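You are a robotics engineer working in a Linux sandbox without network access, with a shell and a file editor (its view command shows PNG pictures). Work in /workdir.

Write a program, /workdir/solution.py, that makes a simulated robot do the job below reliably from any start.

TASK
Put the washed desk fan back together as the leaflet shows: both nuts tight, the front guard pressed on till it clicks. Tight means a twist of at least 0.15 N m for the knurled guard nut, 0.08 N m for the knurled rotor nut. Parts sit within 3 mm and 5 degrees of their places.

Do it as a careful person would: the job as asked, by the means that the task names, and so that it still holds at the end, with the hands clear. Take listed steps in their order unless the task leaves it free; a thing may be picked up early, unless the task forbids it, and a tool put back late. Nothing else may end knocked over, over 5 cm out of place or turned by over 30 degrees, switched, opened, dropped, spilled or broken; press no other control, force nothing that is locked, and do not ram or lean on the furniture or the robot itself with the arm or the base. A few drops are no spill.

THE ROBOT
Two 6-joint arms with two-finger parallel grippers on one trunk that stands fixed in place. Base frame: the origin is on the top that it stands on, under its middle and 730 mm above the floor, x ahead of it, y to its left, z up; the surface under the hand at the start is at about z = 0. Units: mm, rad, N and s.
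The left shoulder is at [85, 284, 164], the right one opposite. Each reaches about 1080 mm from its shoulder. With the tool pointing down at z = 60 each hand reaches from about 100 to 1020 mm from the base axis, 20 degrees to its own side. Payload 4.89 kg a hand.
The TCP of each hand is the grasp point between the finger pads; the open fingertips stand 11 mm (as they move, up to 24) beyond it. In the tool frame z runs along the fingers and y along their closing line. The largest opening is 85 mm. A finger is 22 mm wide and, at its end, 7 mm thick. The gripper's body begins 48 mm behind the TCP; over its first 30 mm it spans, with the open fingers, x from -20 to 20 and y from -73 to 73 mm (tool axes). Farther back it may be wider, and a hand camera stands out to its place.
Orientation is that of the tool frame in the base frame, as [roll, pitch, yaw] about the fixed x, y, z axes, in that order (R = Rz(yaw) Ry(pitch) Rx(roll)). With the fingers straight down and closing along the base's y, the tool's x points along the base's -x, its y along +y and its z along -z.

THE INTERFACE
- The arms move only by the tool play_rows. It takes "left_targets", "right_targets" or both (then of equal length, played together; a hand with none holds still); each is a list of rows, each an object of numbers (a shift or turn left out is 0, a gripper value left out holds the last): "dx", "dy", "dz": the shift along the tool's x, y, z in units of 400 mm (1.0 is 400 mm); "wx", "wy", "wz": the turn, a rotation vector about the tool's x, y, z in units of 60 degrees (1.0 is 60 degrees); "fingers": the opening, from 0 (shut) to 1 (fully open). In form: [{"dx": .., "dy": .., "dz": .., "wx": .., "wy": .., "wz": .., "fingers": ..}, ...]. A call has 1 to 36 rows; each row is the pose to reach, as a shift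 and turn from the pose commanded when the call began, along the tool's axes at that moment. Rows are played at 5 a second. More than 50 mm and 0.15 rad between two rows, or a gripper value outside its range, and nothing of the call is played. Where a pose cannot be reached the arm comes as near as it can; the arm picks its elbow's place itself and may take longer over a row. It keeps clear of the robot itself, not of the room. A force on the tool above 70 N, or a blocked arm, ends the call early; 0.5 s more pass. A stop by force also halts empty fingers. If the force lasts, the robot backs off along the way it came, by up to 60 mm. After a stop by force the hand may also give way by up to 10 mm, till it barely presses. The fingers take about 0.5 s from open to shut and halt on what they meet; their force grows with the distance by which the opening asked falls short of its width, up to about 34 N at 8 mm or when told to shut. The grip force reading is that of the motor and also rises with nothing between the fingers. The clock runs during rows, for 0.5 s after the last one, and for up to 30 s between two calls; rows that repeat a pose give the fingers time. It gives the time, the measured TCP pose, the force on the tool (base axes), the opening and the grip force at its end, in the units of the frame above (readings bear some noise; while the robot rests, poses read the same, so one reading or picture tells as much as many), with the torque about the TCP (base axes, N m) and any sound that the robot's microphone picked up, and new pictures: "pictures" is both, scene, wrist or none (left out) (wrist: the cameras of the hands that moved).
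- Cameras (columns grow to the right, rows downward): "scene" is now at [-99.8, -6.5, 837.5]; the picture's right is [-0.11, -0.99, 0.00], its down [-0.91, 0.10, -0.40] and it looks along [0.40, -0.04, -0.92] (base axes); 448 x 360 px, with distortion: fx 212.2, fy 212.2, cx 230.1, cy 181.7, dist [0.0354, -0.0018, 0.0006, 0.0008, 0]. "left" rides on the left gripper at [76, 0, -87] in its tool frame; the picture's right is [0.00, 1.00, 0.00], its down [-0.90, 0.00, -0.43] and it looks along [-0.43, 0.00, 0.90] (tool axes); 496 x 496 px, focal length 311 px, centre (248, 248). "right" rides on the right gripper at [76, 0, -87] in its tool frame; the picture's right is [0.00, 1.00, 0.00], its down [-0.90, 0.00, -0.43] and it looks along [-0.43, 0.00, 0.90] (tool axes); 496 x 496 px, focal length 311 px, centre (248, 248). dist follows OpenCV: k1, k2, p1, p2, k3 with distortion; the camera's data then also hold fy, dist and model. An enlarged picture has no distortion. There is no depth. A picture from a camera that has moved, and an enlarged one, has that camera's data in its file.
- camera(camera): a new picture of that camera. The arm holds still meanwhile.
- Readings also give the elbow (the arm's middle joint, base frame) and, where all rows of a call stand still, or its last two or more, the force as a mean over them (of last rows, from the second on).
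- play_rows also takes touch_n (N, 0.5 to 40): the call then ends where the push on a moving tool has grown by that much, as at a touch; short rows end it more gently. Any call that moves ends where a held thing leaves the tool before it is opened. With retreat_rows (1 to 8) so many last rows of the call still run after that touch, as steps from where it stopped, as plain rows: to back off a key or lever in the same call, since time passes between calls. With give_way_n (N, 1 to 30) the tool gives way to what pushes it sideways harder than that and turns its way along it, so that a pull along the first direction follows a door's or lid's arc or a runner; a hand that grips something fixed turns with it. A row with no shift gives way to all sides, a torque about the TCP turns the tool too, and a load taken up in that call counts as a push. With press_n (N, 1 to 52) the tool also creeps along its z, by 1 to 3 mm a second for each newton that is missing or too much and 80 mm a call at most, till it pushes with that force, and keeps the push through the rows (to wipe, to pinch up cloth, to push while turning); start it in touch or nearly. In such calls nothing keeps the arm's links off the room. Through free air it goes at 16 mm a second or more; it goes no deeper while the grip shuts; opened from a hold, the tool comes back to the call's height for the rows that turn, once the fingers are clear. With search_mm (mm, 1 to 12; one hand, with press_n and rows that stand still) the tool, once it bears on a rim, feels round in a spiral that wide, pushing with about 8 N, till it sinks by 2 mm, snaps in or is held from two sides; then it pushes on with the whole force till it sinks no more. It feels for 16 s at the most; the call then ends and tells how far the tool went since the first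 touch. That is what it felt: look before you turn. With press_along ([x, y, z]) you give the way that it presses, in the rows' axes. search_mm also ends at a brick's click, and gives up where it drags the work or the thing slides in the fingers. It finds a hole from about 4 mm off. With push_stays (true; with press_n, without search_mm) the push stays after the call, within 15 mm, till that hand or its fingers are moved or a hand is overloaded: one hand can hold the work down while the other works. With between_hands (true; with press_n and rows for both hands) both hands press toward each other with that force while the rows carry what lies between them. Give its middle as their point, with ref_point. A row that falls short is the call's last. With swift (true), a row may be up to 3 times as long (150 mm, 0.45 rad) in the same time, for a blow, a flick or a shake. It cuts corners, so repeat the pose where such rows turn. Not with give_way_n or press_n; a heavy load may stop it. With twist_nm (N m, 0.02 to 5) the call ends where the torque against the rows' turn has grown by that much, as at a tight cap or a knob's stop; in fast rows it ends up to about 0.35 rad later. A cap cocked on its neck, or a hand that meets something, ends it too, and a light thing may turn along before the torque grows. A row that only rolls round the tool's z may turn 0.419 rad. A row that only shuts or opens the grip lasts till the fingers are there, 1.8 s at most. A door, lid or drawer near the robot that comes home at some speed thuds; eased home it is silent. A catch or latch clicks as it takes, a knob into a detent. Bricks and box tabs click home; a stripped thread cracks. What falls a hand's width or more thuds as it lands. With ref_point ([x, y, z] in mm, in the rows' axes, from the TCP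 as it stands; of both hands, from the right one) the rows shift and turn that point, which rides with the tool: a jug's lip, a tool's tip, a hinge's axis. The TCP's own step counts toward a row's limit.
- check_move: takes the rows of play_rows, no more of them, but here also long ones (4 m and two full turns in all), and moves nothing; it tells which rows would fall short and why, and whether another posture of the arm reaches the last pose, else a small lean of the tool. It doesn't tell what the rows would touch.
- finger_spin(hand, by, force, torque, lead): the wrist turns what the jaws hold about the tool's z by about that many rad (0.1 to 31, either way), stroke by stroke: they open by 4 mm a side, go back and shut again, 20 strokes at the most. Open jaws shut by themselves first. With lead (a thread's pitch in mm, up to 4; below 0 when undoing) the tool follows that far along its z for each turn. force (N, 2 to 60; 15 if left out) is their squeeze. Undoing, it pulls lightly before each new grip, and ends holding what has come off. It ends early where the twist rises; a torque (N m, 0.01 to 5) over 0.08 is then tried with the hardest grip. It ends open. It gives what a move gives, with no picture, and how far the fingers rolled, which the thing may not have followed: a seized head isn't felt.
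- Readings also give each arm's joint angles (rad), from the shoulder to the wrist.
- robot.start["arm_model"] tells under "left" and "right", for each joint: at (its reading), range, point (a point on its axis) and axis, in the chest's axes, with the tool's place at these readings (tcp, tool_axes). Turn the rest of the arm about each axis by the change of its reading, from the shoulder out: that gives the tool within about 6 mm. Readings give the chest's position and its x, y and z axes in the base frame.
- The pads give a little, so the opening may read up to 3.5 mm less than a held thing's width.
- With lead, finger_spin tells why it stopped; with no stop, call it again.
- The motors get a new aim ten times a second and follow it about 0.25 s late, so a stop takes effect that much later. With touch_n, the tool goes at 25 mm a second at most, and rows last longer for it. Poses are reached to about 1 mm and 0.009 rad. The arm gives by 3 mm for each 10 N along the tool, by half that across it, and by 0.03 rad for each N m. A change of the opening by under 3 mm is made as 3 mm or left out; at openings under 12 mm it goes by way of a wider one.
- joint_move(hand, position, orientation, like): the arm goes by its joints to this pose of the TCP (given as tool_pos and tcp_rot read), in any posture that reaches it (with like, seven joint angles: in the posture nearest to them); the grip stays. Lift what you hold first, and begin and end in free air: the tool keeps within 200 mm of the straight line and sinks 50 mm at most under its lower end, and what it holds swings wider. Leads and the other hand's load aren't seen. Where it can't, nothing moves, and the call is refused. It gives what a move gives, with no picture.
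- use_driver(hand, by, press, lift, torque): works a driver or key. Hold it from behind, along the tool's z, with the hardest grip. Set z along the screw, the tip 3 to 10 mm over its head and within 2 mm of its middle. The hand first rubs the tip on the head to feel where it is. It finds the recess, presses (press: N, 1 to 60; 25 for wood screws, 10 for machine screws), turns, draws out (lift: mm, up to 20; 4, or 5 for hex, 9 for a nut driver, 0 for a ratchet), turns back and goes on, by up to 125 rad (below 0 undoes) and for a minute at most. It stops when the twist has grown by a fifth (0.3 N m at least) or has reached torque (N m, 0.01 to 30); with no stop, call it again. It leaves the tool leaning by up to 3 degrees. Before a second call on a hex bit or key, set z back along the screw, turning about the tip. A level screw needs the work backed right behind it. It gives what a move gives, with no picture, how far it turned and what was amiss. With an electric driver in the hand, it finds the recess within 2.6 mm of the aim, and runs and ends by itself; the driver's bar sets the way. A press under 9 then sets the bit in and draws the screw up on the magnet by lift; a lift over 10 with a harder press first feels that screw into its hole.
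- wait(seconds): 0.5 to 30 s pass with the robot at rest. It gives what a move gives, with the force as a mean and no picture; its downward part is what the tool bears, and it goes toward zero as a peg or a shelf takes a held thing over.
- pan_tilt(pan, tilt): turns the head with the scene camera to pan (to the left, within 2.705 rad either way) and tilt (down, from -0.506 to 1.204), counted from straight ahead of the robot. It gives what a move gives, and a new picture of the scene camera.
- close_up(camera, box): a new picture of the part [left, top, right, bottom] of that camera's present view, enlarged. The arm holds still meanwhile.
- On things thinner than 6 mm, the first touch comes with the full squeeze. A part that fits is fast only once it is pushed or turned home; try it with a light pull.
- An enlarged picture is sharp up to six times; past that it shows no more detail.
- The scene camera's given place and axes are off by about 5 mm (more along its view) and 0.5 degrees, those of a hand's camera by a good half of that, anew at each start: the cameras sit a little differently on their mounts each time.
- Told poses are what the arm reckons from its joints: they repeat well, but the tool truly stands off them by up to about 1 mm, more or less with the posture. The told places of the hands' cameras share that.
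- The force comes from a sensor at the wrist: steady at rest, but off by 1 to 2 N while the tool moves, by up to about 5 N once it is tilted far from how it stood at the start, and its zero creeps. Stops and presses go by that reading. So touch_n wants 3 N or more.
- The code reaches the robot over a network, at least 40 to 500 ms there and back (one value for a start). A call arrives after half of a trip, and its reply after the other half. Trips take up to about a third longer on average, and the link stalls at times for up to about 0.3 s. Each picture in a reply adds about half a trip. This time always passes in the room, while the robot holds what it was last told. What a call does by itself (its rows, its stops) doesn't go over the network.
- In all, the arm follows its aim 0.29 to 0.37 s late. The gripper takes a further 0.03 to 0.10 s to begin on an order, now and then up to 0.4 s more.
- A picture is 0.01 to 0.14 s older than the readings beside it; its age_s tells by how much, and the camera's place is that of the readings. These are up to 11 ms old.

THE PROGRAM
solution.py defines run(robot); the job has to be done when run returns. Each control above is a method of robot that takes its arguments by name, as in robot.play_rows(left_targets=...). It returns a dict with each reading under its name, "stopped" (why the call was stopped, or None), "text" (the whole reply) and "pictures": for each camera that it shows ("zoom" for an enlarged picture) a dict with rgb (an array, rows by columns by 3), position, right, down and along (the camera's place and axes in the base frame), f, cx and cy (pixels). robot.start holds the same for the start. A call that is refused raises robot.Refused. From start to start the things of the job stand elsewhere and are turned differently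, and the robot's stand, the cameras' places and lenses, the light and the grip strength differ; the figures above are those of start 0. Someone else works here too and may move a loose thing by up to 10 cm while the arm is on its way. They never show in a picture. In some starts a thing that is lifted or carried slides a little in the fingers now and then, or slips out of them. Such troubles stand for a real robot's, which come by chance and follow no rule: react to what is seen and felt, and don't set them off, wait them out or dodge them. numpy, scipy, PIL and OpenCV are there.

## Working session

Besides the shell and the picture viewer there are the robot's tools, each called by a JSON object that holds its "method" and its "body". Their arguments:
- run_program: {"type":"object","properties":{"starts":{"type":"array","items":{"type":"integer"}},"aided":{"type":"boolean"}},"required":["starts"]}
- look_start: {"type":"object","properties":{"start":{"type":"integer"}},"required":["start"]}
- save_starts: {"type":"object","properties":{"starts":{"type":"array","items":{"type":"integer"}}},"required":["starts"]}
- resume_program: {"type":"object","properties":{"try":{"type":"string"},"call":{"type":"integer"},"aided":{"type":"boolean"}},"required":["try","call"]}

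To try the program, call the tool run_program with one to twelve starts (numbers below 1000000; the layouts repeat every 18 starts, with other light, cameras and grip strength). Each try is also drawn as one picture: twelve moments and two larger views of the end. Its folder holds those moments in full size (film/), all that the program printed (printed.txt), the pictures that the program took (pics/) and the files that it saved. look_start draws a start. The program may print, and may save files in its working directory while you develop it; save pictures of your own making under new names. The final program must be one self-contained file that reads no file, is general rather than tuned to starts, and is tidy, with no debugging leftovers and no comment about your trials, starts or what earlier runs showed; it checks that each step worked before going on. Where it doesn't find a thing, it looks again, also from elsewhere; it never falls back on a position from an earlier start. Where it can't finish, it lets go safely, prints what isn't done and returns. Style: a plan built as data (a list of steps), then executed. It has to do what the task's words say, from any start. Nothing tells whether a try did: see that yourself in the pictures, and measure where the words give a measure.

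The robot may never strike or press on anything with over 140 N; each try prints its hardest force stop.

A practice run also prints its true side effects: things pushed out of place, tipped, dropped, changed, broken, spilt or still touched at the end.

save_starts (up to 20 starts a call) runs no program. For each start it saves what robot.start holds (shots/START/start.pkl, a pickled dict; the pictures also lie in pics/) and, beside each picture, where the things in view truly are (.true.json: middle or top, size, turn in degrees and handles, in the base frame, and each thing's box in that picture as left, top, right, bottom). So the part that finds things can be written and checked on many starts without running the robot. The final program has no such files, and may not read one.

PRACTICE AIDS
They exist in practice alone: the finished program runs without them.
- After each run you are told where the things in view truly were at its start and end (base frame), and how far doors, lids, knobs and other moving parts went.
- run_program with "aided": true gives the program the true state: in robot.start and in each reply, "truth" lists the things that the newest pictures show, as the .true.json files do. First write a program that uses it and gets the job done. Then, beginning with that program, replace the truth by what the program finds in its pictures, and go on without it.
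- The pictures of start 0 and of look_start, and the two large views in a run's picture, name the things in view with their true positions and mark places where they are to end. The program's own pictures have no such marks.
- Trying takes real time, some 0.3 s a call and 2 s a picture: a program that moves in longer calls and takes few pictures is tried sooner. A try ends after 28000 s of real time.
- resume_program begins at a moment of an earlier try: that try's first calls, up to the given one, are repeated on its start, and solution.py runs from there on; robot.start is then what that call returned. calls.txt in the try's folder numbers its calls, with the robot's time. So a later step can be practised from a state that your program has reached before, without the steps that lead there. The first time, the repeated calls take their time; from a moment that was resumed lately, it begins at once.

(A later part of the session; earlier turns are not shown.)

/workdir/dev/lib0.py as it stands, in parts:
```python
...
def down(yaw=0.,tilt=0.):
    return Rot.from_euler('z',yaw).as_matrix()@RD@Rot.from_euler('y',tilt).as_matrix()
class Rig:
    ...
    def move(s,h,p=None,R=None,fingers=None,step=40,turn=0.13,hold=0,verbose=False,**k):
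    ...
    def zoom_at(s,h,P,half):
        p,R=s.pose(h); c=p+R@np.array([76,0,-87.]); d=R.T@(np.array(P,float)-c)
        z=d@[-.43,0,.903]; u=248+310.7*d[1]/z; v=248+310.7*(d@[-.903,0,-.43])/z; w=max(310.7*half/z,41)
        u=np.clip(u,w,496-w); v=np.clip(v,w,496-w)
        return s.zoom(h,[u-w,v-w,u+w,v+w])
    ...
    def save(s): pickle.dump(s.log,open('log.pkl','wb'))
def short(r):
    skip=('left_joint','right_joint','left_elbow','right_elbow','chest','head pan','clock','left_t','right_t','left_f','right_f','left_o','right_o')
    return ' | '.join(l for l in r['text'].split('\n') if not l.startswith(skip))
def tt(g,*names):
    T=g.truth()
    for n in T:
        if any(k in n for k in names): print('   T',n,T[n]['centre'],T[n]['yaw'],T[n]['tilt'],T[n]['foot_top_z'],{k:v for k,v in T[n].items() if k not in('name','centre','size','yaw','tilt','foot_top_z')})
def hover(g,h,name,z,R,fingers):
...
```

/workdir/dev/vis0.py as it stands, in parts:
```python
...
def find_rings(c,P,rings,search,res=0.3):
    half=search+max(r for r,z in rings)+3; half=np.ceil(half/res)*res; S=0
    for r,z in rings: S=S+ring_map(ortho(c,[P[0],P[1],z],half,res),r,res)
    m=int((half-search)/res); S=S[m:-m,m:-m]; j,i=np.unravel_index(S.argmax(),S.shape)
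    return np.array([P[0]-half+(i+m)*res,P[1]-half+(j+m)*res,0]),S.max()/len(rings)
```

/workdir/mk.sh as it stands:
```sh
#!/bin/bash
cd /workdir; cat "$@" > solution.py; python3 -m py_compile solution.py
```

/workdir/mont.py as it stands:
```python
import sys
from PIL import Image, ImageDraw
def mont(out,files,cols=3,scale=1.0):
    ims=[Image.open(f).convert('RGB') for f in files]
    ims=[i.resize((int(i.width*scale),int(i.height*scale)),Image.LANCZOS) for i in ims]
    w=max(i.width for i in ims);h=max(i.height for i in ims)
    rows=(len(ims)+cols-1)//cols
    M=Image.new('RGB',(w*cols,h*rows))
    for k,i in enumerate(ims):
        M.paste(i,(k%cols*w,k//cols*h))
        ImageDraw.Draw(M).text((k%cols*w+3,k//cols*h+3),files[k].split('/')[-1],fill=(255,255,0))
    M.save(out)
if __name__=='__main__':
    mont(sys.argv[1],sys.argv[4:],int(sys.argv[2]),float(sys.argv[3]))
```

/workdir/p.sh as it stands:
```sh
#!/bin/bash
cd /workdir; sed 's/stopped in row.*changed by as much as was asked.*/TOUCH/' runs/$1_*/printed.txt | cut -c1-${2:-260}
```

{"method": "resume_program", "body": {"try": "019_start5", "call": 129, "aided": true}}

```text
start 5: the program ran to its end; ended at 583 s after 9 calls; force stops 0; side effects: none; picture: runs/020_start5/film.png
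truly, at the start (base frame, mm): desk fan stand middle [470.0, -84.0, 83.0], turned -178.0 degrees; white back guard middle [318.0, 296.0, 20.0], turned -79.0 degrees; fan rotor middle [396.0, -298.0, 13.0], turned -72.0 degrees; knurled guard nut middle [297.0, 460.0, 7.0], turned -88.0 degrees; knurled rotor nut middle [390.0, 430.0, 10.0], turned 9.0 degrees; blue front guard middle [234.0, -63.0, 30.0], turned -72.0 degrees; leaflet middle [543.0, 344.0, 133.0], turned -88.0 degrees; domino middle [595.0, -30.0, 4.0], turned -122.0 degrees; domino middle [650.0, -15.0, 4.0], turned -82.0 degrees; domino middle [580.0, -165.0, 4.0], turned 10.0 degrees; domino middle [600.0, -100.0, 4.0], turned -69.0 degrees; harmonica middle [540.0, -315.0, 11.0], turned -98.0 degrees; domino middle [640.0, -145.0, 4.0], turned -20.0 degrees; pack of cards middle [630.0, -280.0, 10.0], turned -78.0 degrees; domino middle [655.0, -210.0, 4.0], turned 5.0 degrees; domino middle [655.0, -85.0, 4.0], turned -104.0 degrees
truly, at the end (base frame, mm): desk fan stand middle [465.0, -79.0, 83.0], turned 164.0 degrees; white back guard middle [464.0, -79.0, 125.0], turned -99.0 degrees; fan rotor middle [467.0, -86.0, 140.0], turned -75.0 degrees; knurled guard nut middle [465.0, -79.0, 114.0], turned -101.0 degrees; knurled rotor nut middle [465.0, -79.0, 163.0], turned 177.0 degrees; blue front guard middle [234.0, -63.0, 30.0], turned -72.0 degrees; domino middle [580.0, -165.0, 4.0], turned 10.0 degrees; domino middle [640.0, -145.0, 4.0], turned -20.0 degrees; domino middle [655.0, -85.0, 4.0], turned -104.0 degrees; domino middle [650.0, -15.0, 4.0], turned -82.0 degrees; domino middle [655.0, -210.0, 4.0], turned 5.0 degrees; harmonica middle [540.0, -315.0, 11.0], turned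 -98.0 degrees; pack of cards middle [630.0, -280.0, 10.0], turned -78.0 degrees; succulent middle [625.0, -400.0, 53.0], turned -90.0 degrees; leaflet middle [543.0, 344.0, 133.0], turned -88.0 degrees; stand fan plug middle [699.0, -590.0, 190.0], turned -90.0 degrees
left_mean force: [0.39, 0.44, -0.34] | right_mean force: [-0.05, -0.51, -0.48] | fingers rolled: 9.006 | strokes: 4
[1] t=475.3 left spin at [465.6 -80.4 188.1] err None rot [-3.14  0.01  0.4 ] F [0.5, 0.7, -0.4] T [-0.11, 0.05, -0.02] open 47.6 0.1 stopped None
   T desk fan stand [466.0, -80.0, 83.0] 172.0 0 [0.0, 165.0] {}
   T fan rotor [468.0, -86.0, 140.0] -68.0 0 [127.0, 153.0] {}
   T knurled rotor nut [466.0, -80.0, 167.0] -152.0 0 [157.0, 177.0] {}
left_mean force: [0.09, 0.81, -0.47] | right_mean force: [-0.16, -0.5, -0.49] | fingers rolled: 9.006 | strokes: 4
[3] t=515.5 left spin at [465.8 -80.1 186.9] err None rot [-3.12  0.01  0.81] F [-0.2, 0.9, -0.6] T [-0.14, -0.03, 0.01] open 47.6 0.1 stopped None
   T desk fan stand [465.0, -80.0, 83.0] 172.0 0 [0.0, 165.0] {}
   T fan rotor [468.0, -86.0, 140.0] -68.0 0 [127.0, 153.0] {}
   T knurled rotor nut [465.0, -80.0, 165.0] 53.0 0 [155.0, 176.0] {}
left_mean force: [-0.03, 0.29, -0.33] | right_mean force: [-0.11, -0.5, -0.4] | fingers rolled: 9.006 | strokes: 4
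[5] t=557.3 left spin at [465.6 -80.1 184.7] err None rot [-3.1   0.01  1.24] F [0.1, 0.1, -0.2] T [-0.01, 0.01, -0.04] open 47.6 0.1 stopped None
   T desk fan stand [465.0, -80.0, 83.0] 172.0 0 [0.0, 165.0] {}
   T fan rotor [468.0, -86.0, 140.0] -68.0 0 [127.0, 153.0] {}
   T knurled rotor nut [465.0, -80.0, 164.0] -99.0 0 [154.0, 174.0] {}
left_mean force: [-0.24, 0.36, -0.76] | right_mean force: [-0.1, -0.51, -0.46] | fingers rolled: 1.396 | strokes: 3 | stopped: the twist at the wrist rose to the torque asked for
[7] t=582.1 left spin at [465.4 -79.5 184.3] err None rot [-3.14 -0.03  2.83] F [-0.4, 0.4, -0.9] T [-0.05, -0.06, -0.01] open 47.2 0.0 stopped the twist at the wrist rose to the torque asked for
   T desk fan stand [465.0, -79.0, 83.0] 164.0 0 [0.0, 165.0] {}
   T fan rotor [467.0, -86.0, 140.0] -75.0 0 [127.0, 153.0] {}
   T knurled rotor nut [465.0, -79.0, 163.0] 177.0 0 [153.0, 174.0] {}
```

```bash
cd /workdir; tail -1 runs/020_start5/calls.txt; cat > dev/e14.py <<'E'
def run(robot):
    g=Rig(robot)
    try:
        h='left'; S=np.array([465,-79,0.])
        g.move(h,S+[0,0,260],fingers=50); g.move(h,R=down(0),turn=0.14); g.move(h,[330,280,300])
        h='right'; R=down(0.5)
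        P=hover(g,h,'blue front guard',100,R,56)
        c=g.zoom_at(h,P+[0,0,59],40); print(find_rings(c,P,[(21,59)],8))
        g.move(h,P+[0,0,55],R,touch_n=4); z=g.cmd[h][0][2]; g.zoom_at(h,P+[0,0,59],40)
        g.move(h,P+[0,0,z+2],R,hold=1); g.move(h,fingers=0,hold=2); g.zoom_at(h,P+[0,0,59],40); tt(g,'front')
        g.move(h,P+[0,0,z+175],R,hold=1,pictures='both'); tt(g,'front')
        g.move(h,S+[0,0,z+175],R,hold=2,pictures='both'); tt(g,'front','stand','back')
        g.move(h,S+[0,0,z+152],R,hold=2,pictures='both'); tt(g,'front','stand','back')
        g.move(h,S+[0,0,z+120],R,touch_n=4,pictures='both'); tt(g,'front','stand','back')
        for f in (10,20,30):
            r=g.move(h,hold=5,press_n=f,pictures='both'); print(short(r)); tt(g,'front','stand','back')
    finally: g.save()
E
./mk.sh dev/lib0.py dev/vis0.py dev/e14.py
```

```text
138 582.6 s close_up
```

{"method": "resume_program", "body": {"try": "020_start5", "call": 138, "aided": true}}

```text
start 5: the program ran to its end; ended at 613 s after 19 calls; force stops 0; side effects: df front is still touched; picture: runs/021_start5/film.png
truly, at the start (base frame, mm): desk fan stand middle [470.0, -84.0, 83.0], turned -178.0 degrees; white back guard middle [318.0, 296.0, 20.0], turned -79.0 degrees; fan rotor middle [396.0, -298.0, 13.0], turned -72.0 degrees; knurled guard nut middle [297.0, 460.0, 7.0], turned -88.0 degrees; knurled rotor nut middle [390.0, 430.0, 10.0], turned 9.0 degrees; blue front guard middle [234.0, -63.0, 30.0], turned -72.0 degrees; leaflet middle [543.0, 344.0, 133.0], turned -88.0 degrees; domino middle [595.0, -30.0, 4.0], turned -122.0 degrees; domino middle [650.0, -15.0, 4.0], turned -82.0 degrees; domino middle [580.0, -165.0, 4.0], turned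 10.0 degrees; domino middle [600.0, -100.0, 4.0], turned -69.0 degrees; harmonica middle [540.0, -315.0, 11.0], turned -98.0 degrees; domino middle [640.0, -145.0, 4.0], turned -20.0 degrees; pack of cards middle [630.0, -280.0, 10.0], turned -78.0 degrees; domino middle [655.0, -210.0, 4.0], turned 5.0 degrees; domino middle [655.0, -85.0, 4.0], turned -104.0 degrees
truly, at the end (base frame, mm): desk fan stand middle [466.0, -80.0, 83.0], turned 165.0 degrees; white back guard middle [466.0, -80.0, 125.0], turned -98.0 degrees; fan rotor middle [468.0, -87.0, 140.0], turned -77.0 degrees; knurled guard nut middle [466.0, -80.0, 114.0], turned -100.0 degrees; knurled rotor nut middle [467.0, -80.0, 163.0], turned 178.0 degrees; blue front guard middle [466.0, -80.0, 167.0], turned -72.0 degrees; domino middle [600.0, -100.0, 4.0], turned -69.0 degrees; domino middle [595.0, -30.0, 4.0], turned -122.0 degrees; domino middle [580.0, -165.0, 4.0], turned 10.0 degrees; domino middle [640.0, -145.0, 4.0], turned -20.0 degrees; leaflet middle [543.0, 344.0, 133.0], turned -88.0 degrees; domino middle [655.0, -210.0, 4.0], turned 5.0 degrees; harmonica middle [540.0, -315.0, 11.0], turned -98.0 degrees; pack of cards middle [630.0, -280.0, 10.0], turned -78.0 degrees; succulent middle [625.0, -400.0, 53.0], turned -90.0 degrees
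 front guard [467.0, -78.0, 200.0] -72.0 8 [157.0, 243.0] {}
[15] t=604.4 right move at [464.9 -78.9 216. ] err [-0.1  0.1 -0.4] rot [-3.14 -0.   -2.64] F [-0.4, -1.4, -0.8] T [0.12, 0.09, 0.01] open 42.4 34.9 stopped None
   T desk fan stand [466.0, -80.0, 83.0] 165.0 0 [0.0, 165.0] {}
   T white back guard [466.0, -80.0, 125.0] -98.0 0 [105.0, 145.0] {}
   T blue front guard [465.0, -79.0, 177.0] -72.0 3 [143.0, 211.0] {}
[16] t=606.0 right move at [465.4 -79.  209.1] err [ 0.4  0.  24.7] rot [ 3.14  0.   -2.64] F [1.2, -1.5, 0.2] T [0.22, 0.05, -0.03] open 42.4 34.9 stopped stopped in row 1 (right hand): the force on the tool changed by as much as was asked; the commanded pose now lies on the row's line, as far along as the tool got
   T desk fan stand [466.0, -80.0, 83.0] 165.0 0 [0.0, 165.0] {}
   T white back guard [466.0, -80.0, 125.0] -98.0 0 [105.0, 145.0] {}
   T blue front guard [465.0, -80.0, 170.0] -72.0 1 [139.0, 201.0] {}
[17] t=608.3 right move at [465.7 -79.4 208.1] err [ 0.3 -0.4 -1. ] rot [ 3.13  0.   -2.64] F [1.7, -2.6, 8.9] T [0.24, 0.25, 0.0] open 42.4 35.0 stopped None
left_mean force: [-0.1, 0.52, -0.61] | right_mean force: [1.21, -3.05, 7.2] | right joints allow a turn about the tool's z of: [2.967, -2.967]
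   T desk fan stand [466.0, -80.0, 83.0] 165.0 0 [0.0, 165.0] {}
   T white back guard [466.0, -80.0, 125.0] -98.0 0 [105.0, 145.0] {}
   T blue front guard [465.0, -80.0, 169.0] -72.0 0 [138.0, 199.0] {}
[18] t=610.5 right move at [465.9 -79.9 206.7] err [ 0.2 -0.5 -1.4] rot [ 3.13  0.01 -2.64] F [-0.7, -6.8, 20.9] T [0.26, 0.22, 0.0] open 42.4 35.6 stopped None
left_mean force: [-0.07, 0.53, -0.62] | right_mean force: [-0.39, -6.17, 17.47] | right joints allow a turn about the tool's z of: [2.967, -2.967] | heard: snap
   T desk fan stand [466.0, -80.0, 83.0] 165.0 0 [0.0, 165.0] {}
   T white back guard [466.0, -80.0, 125.0] -98.0 0 [105.0, 145.0] {}
   T blue front guard [466.0, -80.0, 168.0] -72.0 0 [138.0, 197.0] {}
[19] t=612.8 right move at [465.9 -79.8 206.4] err [ 0.   0.1 -0.3] rot [-3.14  0.01 -2.64] F [-0.9, -6.6, 27.4] T [0.03, 0.08, -0.06] open 42.4 35.3 stopped None
left_mean force: [-0.08, 0.51, -0.63] | right_mean force: [-2.28, -6.95, 27.92] | right joints allow a turn about the tool's z of: [2.967, -2.967]
   T desk fan stand [466.0, -80.0, 83.0] 165.0 0 [0.0, 165.0] {}
   T white back guard [466.0, -80.0, 125.0] -98.0 0 [105.0, 145.0] {}
   T blue front guard [466.0, -80.0, 167.0] -72.0 0 [138.0, 197.0] {}
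```

```bash
cd /workdir; ./p.sh 021 330 | tail -42;  python3 mont.py pics/a.png 5 0.7 $(ls runs/021_start5/pics/*.png | tail -19)
```

```text
[1] t=583.9 left move at [465.  -79.3 260.3] err [ 0.  -0.3  0.3] rot [-3.14 -0.03  2.83] F [-0.3, 0.4, -0.7] T [-0.06, -0.05, -0.04] open 50.1 0.1 stopped None
[2] t=585.4 left move at [464.7 -79.1 259.8] err [-0.3 -0.1 -0.2] rot [-3.14  0.    3.14] F [-0.1, 0.4, -0.4] T [-0.05, -0.02, -0.02] open 50.1 0.0 stopped None
[3] t=588.2 left move at [329.7 279.7 299.5] err [-0.3 -0.3 -0.5] rot [-3.13  0.01  3.14] F [-0.2, 0.6, -0.5] T [-0.06, -0.06, -0.02] open 50.1 0.1 stopped None
  hover blue front guard [234. -63.   0.]
[5] t=591.4 right move at [233.7 -63.3 100.2] err [-0.3 -0.3  0.2] rot [-3.14  0.   -2.64] F [0.3, -1.1, -0.5] T [0.17, 0.03, 0.0] open 56.4 0.1 stopped None
(array([233.4, -64.5,   0. ]), np.float32(0.8739203))
[8] t=594.6 right move at [233.9 -63.1  64.4] err [-0.1 -0.1  9.4] rot [-3.14  0.   -2.64] F [0.1, -1.1, 1.5] T [0.13, 0.04, 0.02] open 56.4 0.1 stopped TOUCH
[10] t=596.1 right move at [234.1 -63.2  66.3] err [ 0.1 -0.2 -0.1] rot [-3.14  0.   -2.64] F [0.1, -1.2, -0.8] T [0.18, 0.03, 0.0] open 56.4 0.0 stopped None
[11] t=597.8 right move at [234.4 -63.1  67.1] err [ 0.4 -0.1  0.7] rot [-3.14  0.   -2.64] F [-0.5, -0.9, 2.2] T [-0.02, -0.07, -0.08] open 42.8 35.3 stopped None
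   T blue front guard [234.0, -63.0, 29.0] -72.0 0 [0.0, 59.0] {}
[13] t=600.1 right move at [234.3 -63.4 239. ] err [ 0.3 -0.4 -0.4] rot [-3.14  0.   -2.64] F [-0.3, -0.7, -1.6] T [0.11, -0.05, -0.01] open 42.8 35.5 stopped None
   T blue front guard [234.0, -64.0, 201.0] -72.0 0 [172.0, 231.0] {}
[14] t=602.8 right move at [465.3 -78.9 239.2] err [ 0.3  0.1 -0.2] rot [-3.14  0.   -2.64] F [-0.2, -0.7, -1.8] T [0.1, -0.03, -0.01] open 42.4 35.0 stopped None
   T desk fan stand [466.0, -80.0, 83.0] 165.0 0 [0.0, 165.0] {}
   T white back guard [466.0, -80.0, 125.0] -98.0 0 [105.0, 145.0] {}
   T blue front guard [467.0, -78.0, 200.0] -72.0 8 [157.0, 243.0] {}
[15] t=604.4 right move at [464.9 -78.9 216. ] err [-0.1  0.1 -0.4] rot [-3.14 -0.   -2.64] F [-0.4, -1.4, -0.8] T [0.12, 0.09, 0.01] open 42.4 34.9 stopped None
   T desk fan stand [466.0, -80.0, 83.0] 165.0 0 [0.0, 165.0] {}
   T white back guard [466.0, -80.0, 125.0] -98.0 0 [105.0, 145.0] {}
   T blue front guard [465.0, -79.0, 177.0] -72.0 3 [143.0, 211.0] {}
[16] t=606.0 right move at [465.4 -79.  209.1] err [ 0.4  0.  24.7] rot [ 3.14  0.   -2.64] F [1.2, -1.5, 0.2] T [0.22, 0.05, -0.03] open 42.4 34.9 stopped TOUCH
   T desk fan stand [466.0, -80.0, 83.0] 165.0 0 [0.0, 165.0] {}
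   T white back guard [466.0, -80.0, 125.0] -98.0 0 [105.0, 145.0] {}
   T blue front guard [465.0, -80.0, 170.0] -72.0 1 [139.0, 201.0] {}
[17] t=608.3 right move at [465.7 -79.4 208.1] err [ 0.3 -0.4 -1. ] rot [ 3.13  0.   -2.64] F [1.7, -2.6, 8.9] T [0.24, 0.25, 0.0] open 42.4 35.0 stopped None
left_mean force: [-0.1, 0.52, -0.61] | right_mean force: [1.21, -3.05, 7.2] | right joints allow a turn about the tool's z of: [2.967, -2.967]
   T desk fan stand [466.0, -80.0, 83.0] 165.0 0 [0.0, 165.0] {}
   T white back guard [466.0, -80.0, 125.0] -98.0 0 [105.0, 145.0] {}
   T blue front guard [465.0, -80.0, 169.0] -72.0 0 [138.0, 199.0] {}
[18] t=610.5 right move at [465.9 -79.9 206.7] err [ 0.2 -0.5 -1.4] rot [ 3.13  0.01 -2.64] F [-0.7, -6.8, 20.9] T [0.26, 0.22, 0.0] open 42.4 35.6 stopped None
left_mean force: [-0.07, 0.53, -0.62] | right_mean force: [-0.39, -6.17, 17.47] | right joints allow a turn about the tool's z of: [2.967, -2.967] | heard: snap
   T desk fan stand [466.0, -80.0, 83.0] 165.0 0 [0.0, 165.0] {}
   T white back guard [466.0, -80.0, 125.0] -98.0 0 [105.0, 145.0] {}
   T blue front guard [466.0, -80.0, 168.0] -72.0 0 [138.0, 197.0] {}
[19] t=612.8 right move at [465.9 -79.8 206.4] err [ 0.   0.1 -0.3] rot [-3.14  0.01 -2.64] F [-0.9, -6.6, 27.4] T [0.03, 0.08, -0.06] open 42.4 35.3 stopped None
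left_mean force: [-0.08, 0.51, -0.63] | right_mean force: [-2.28, -6.95, 27.92] | right joints allow a turn about the tool's z of: [2.967, -2.967]
   T desk fan stand [466.0, -80.0, 83.0] 165.0 0 [0.0, 165.0] {}
   T white back guard [466.0, -80.0, 125.0] -98.0 0 [105.0, 145.0] {}
   T blue front guard [466.0, -80.0, 167.0] -72.0 0 [138.0, 197.0] {}
```

View /workdir/pics/a.png

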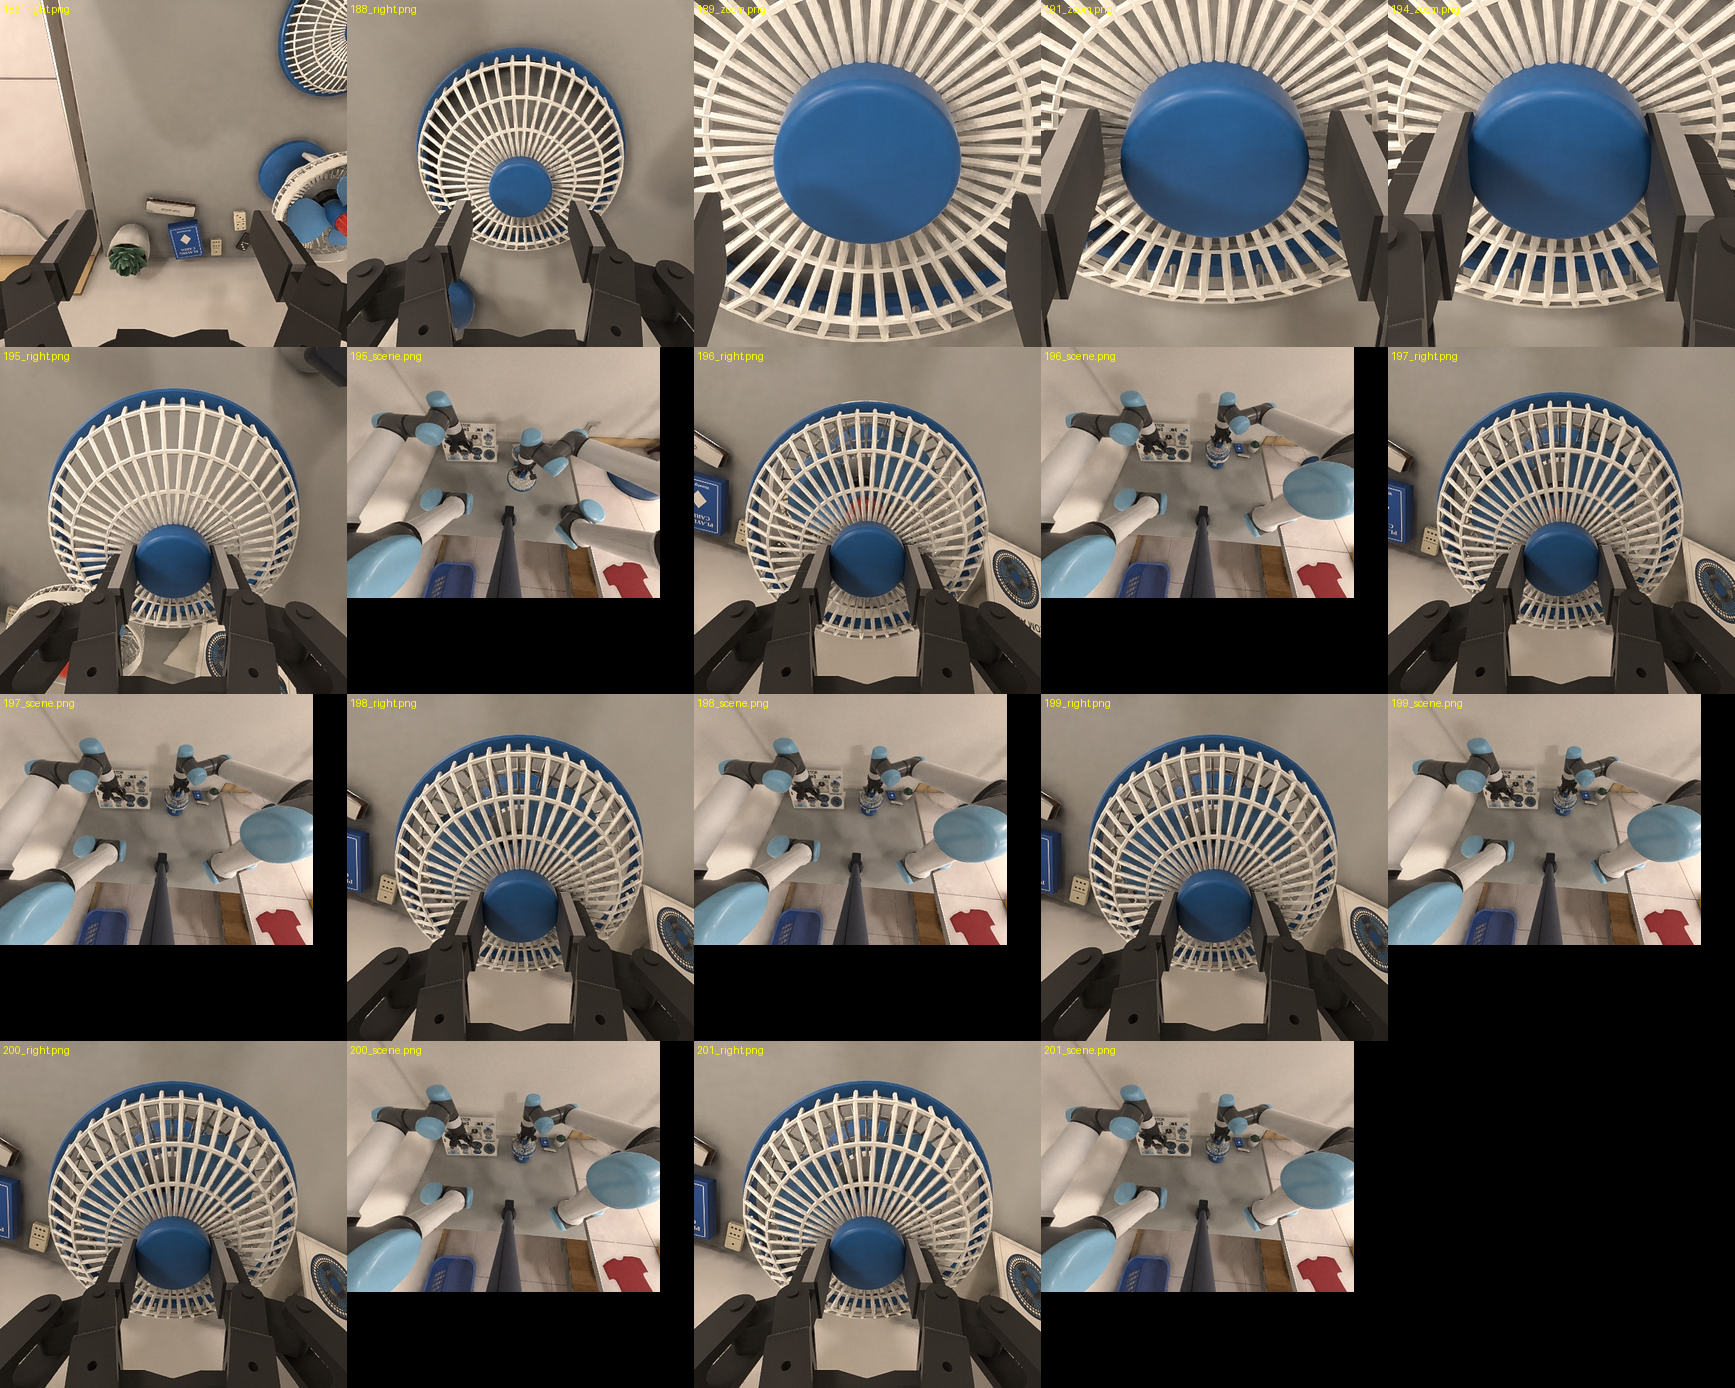

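```bash
cd /workdir; cat > /tmp/a.py <<'E'
import pickle,numpy as np,glob
np.set_printoptions(precision=1,suppress=True,linewidth=200)
for k in (0,3,7,12,17):
    s=pickle.load(open(f'shots/{k}/start.pkl','rb'))
    m=s['arm_model']
    if k==0: print(s.keys()); print(m['left'])
    J=m['left']['joints'] if 'joints' in m['left'] else None
    print(k,s['chest position'],[J[0]['point'],m['right']['joints'][0]['point']] if J else None,s['left_tool_pos'],s['right_tool_pos'],s['left_tcp_rot'],s['pictures']['left']['f'],s['pictures']['scene']['position'])
for f in glob.glob('runs/0*/log.pkl'):
    for n,name,k,r in pickle.load(open(f,'rb')):
        if name=='check_move' and 'every row is in reach' not in r['text']:
            print({a:b for a,b in r.items() if a!='pictures'}); raise SystemExit
E
python3 /tmp/a.py; python3 - <<'E'
import pickle
L=pickle.load(open('/workdir/runs/021_start5/log.pkl','rb'))
print({k:v for k,v in L[-2][3].items() if k not in('pictures','truth','text')})
print(L[-2][3]['pictures']['right'].keys())
E
```

```text
dict_keys(['stopped', 'text', 'clock', 'left_tool_pos', 'left_tcp_rot', 'left_force', 'left_torque', 'left_opening', 'left_finger_force', 'left_joint angles', 'left_elbow', 'right_tool_pos', 'right_tcp_rot', 'right_force', 'right_torque', 'right_opening', 'right_finger_force', 'right_joint angles', 'right_elbow', 'chest position', 'chest axes', 'head pan, tilt', 'pictures', 'arm_model'])
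{'at': [-0.18309, -0.15376, 0.0, 1.69157, 1.53833, 1.57184, -0.18274], 'range': [[-2.96706, 2.96706], [-1.65806, 1.95477], [0.0, 0.0], [0.03491, 2.86234], [-1.15192, 4.76475], [-2.96706, 2.96706], [-3.05433, 3.05433]], 'point': [[60.0, 420.0, 0.0], [85.1, 284.3, 0.0], [85.1, 284.3, 0.0], [-2.7, 401.3, 420.0], [382.5, 472.6, 432.9], [405.6, 347.7, 432.9], [504.0, 366.0, 333.0]], 'axis': [[0.0, 0.0, -1.0], [-0.1821, 0.9833, 0.0], [0.0, 0.0, 0.0], [-0.1821, 0.9833, 0.0], [0.1821, -0.9833, 0.0], [0.9833, 0.1821, 0.0005], [-0.0003, -0.0011, 1.0]], 'slides': [False, False, False, False, False, False, False], 'tcp': [504.0, 366.2, 191.0], 'tool_axes': [[-1.0, -0.0004, -0.0003], [-0.0004, 1.0, 0.0011], [0.0003, 0.0011, -1.0]]}
0 [-0.1, 0.0, 164.0] None [504.0, 366.2, 354.9] [533.3, -174.4, 279.6] [3.14, 0.0, -3.141] 310.7 [-99.8  -6.5 837.5]
3 [-0.1, 0.1, 164.1] None [569.9, 310.5, 329.3] [524.0, -200.5, 292.7] [-3.14, 0.0, -3.14] 310.7 [-101.2   -5.5  836.3]
7 [-0.2, -0.1, 164.2] None [466.8, 390.6, 354.9] [464.7, -97.9, 370.9] [3.141, 0.0, -3.141] 310.7 [-97.    3.4 839.6]
12 [-0.1, -0.0, 164.0] None [637.0, 310.5, 338.7] [525.5, -196.6, 288.4] [-3.141, 0.0, 3.141] 310.7 [-94.3  -6.  842.1]
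17 [0.0, 0.2, 164.2] None [540.6, 150.9, 343.3] [524.8, -278.8, 299.2] [3.141, 0.0, 3.141] 310.7 [-89.8  -6.7 846.7]
{'stopped': None, 'text': "left hand would fall short: row 1 (row 1: the arm would meet the robot's body; short by 20.0 mm and 0.052 rad; no clear posture reaches the last pose from here; it does with the tool turned by [-0.262, 0.0, 0.0] rad about the base axes)", 'left hand would fall short': "row 1 (row 1: the arm would meet the robot's body; short by 20.0 mm and 0.052 rad; no clear posture reaches the last pose from here; it does with the tool turned by [-0.262, 0.0, 0.0] rad about the base axes)", 'truth': [{'name': 'desk fan stand', 'centre': [470.0, -84.0, 83.0], 'size': [130.0, 130.0, 165.0], 'yaw': -178.0, 'tilt': 0, 'foot_top_z': [0.0, 165.0]}, {'name': 'white back guard', 'centre': [469.0, -84.0, 125.0], 'size': [171.0, 171.0, 40.0], 'yaw': -81.0, 'tilt': 0, 'foot_top_z': [105.0, 145.0]}, {'name': 'fan rotor', 'centre': [396.0, -298.0, 13.0], 'size': [126.0, 137.0, 26.0], 'yaw': -72.0, 'tilt': 0, 'foot_top_z': [0.0, 26.0]}, {'name': 'knurled guard nut', 'centre': [297.0, 460.0, 7.0], 'size': [48.0, 48.0, 13.0], 'yaw': -88.0, 'tilt': 0, 'foot_top_z': [0.0, 13.0]}, {'name': 'knurled rotor nut', 'centre': [390.0, 430.0, 10.0], 'size': [32.0, 32.0, 20.0], 'yaw': 9.0, 'tilt': 0, 'foot_top_z': [0.0, 20.0]}, {'name': 'blue front guard', 'centre': [234.0, -63.0, 30.0], 'size': [180.0, 180.0, 59.0], 'yaw': -72.0, 'tilt': 0, 'foot_top_z': [0.0, 59.0]}, {'name': 'domino', 'centre': [595.0, -30.0, 4.0], 'size': [48.0, 24.0, 8.0], 'yaw': -122.0, 'tilt': 0, 'foot_top_z': [0.0, 8.0]}, {'name': 'domino', 'centre': [600.0, -100.0, 4.0], 'size': [48.0, 24.0, 8.0], 'yaw': -69.0, 'tilt': 0, 'foot_top_z': [0.0, 8.0]}, {'name': 'domino', 'centre': [650.0, -15.0, 4.0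], 'size': [48.0, 24.0, 8.0], 'yaw': -82.0, 'tilt': 0, 'foot_top_z': [0.0, 8.0]}, {'name': 'domino', 'centre': [580.0, -165.0, 4.0], 'size': [48.0, 24.0, 8.0], 'yaw': 10.0, 'tilt': 0, 'foot_top_z': [0.0, 8.0]}, {'name': 'domino', 'centre': [655.0, -85.0, 4.0], 'size': [48.0, 24.0, 8.0], 'yaw': -104.0, 'tilt': 0, 'foot_top_z': [0.0, 8.0]}, {'name': 'domino', 'centre': [640.0, -145.0, 4.0], 'size': [48.0, 24.0, 8.0], 'yaw': -20.0, 'tilt': 0, 'foot_top_z': [0.0, 8.0]}, {'name': 'harmonica', 'centre': [540.0, -315.0, 11.0], 'size': [102.0, 28.0, 21.0], 'yaw': -98.0, 'tilt': 0, 'foot_top_z': [0.0, 21.0]}, {'name': 'succulent', 'centre': [625.0, -400.0, 53.0], 'size': [84.0, 84.0, 105.0], 'yaw': -90.0, 'tilt': 0, 'foot_top_z': [0.0, 105.0]}, {'name': 'domino', 'centre': [655.0, -210.0, 4.0], 'size': [48.0, 24.0, 8.0], 'yaw': 5.0, 'tilt': 0, 'foot_top_z': [0.0, 8.0]}, {'name': 'leaflet', 'centre': [543.0, 344.0, 133.0], 'size': [420.0, 193.0, 265.0], 'yaw': -88.0, 'tilt': 0, 'foot_top_z': [0.0, 265.0]}]}
{'stopped': None, 'clock': 610.5, 'left_tool_pos': [329.6, 279.7, 299.6], 'left_tcp_rot': [-3.138, 0.004, 3.14], 'left_force': [-0.1, 0.5, -0.6], 'left_mean force': [-0.07, 0.53, -0.62], 'left_torque': [-0.07, -0.05, -0.02], 'left_opening': 50.1, 'left_finger_force': 0.1, 'left_joint angles': [0.019, -0.543, 0.0, 2.079, 1.538, 1.567, 0.017], 'left_elbow': [-159.8, 416.9, 528.2], 'right_tool_pos': [465.9, -79.9, 206.7], 'right_tcp_rot': [3.135, 0.005, -2.64], 'right_force': [-0.7, -6.8, 20.9], 'right_mean force': [-0.39, -6.17, 17.47], 'right_torque': [0.26, 0.22, 0.0], 'right_opening': 42.4, 'right_finger_force': 35.6, 'right_joint angles': [0.438, 0.105, 0.0, 1.827, 1.937, 1.564, -0.063], 'right_elbow': [97.0, -395.0, 587.1], "right joints allow a turn about the tool's z of":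 [2.967, -2.967], 'chest position': [0.2, 0.1, 164.1], 'chest axes': [[1.0, 0.0, 0.0003], [0.0, 1.0, 0.0], [-0.0003, 0.0, 1.0]], 'head pan, tilt': [0.075, 1.073], 'heard': 'snap'}
dict_keys(['position', 'right', 'down', 'along', 'f', 'cx', 'cy', 'age_s', 'rgb'])
```

```bash
cd /workdir; ls runs/004_start0/pics/*.png | wc -l; python3 mont.py pics/a.png 6 0.6 $(ls runs/004_start0/pics/*zoom.png | head -24)
```

```text
18
```

View /workdir/pics/a.png

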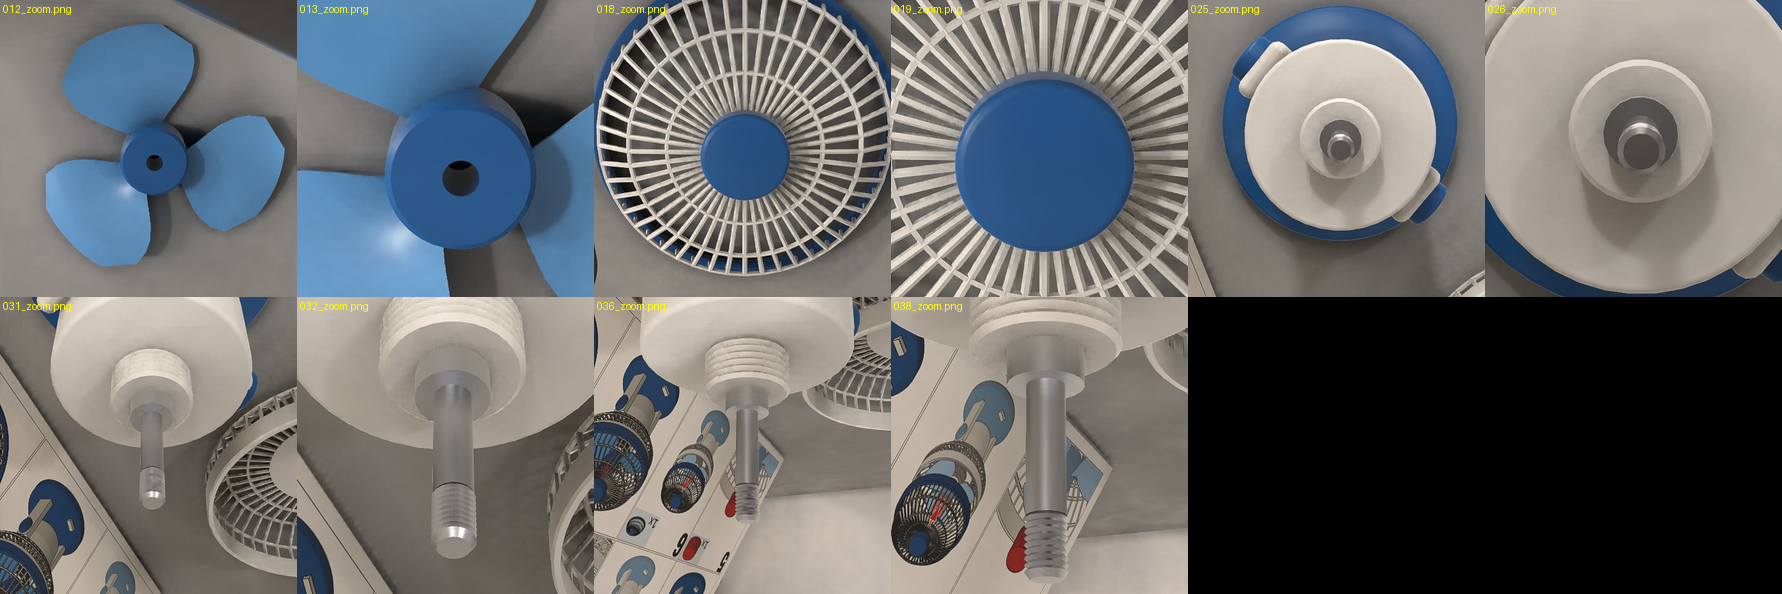

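```bash
cd /workdir; python3 mont.py pics/b.png 6 0.6 $(ls runs/005_start5/pics/*zoom.png | head -18)
```

```text
(no output)
```

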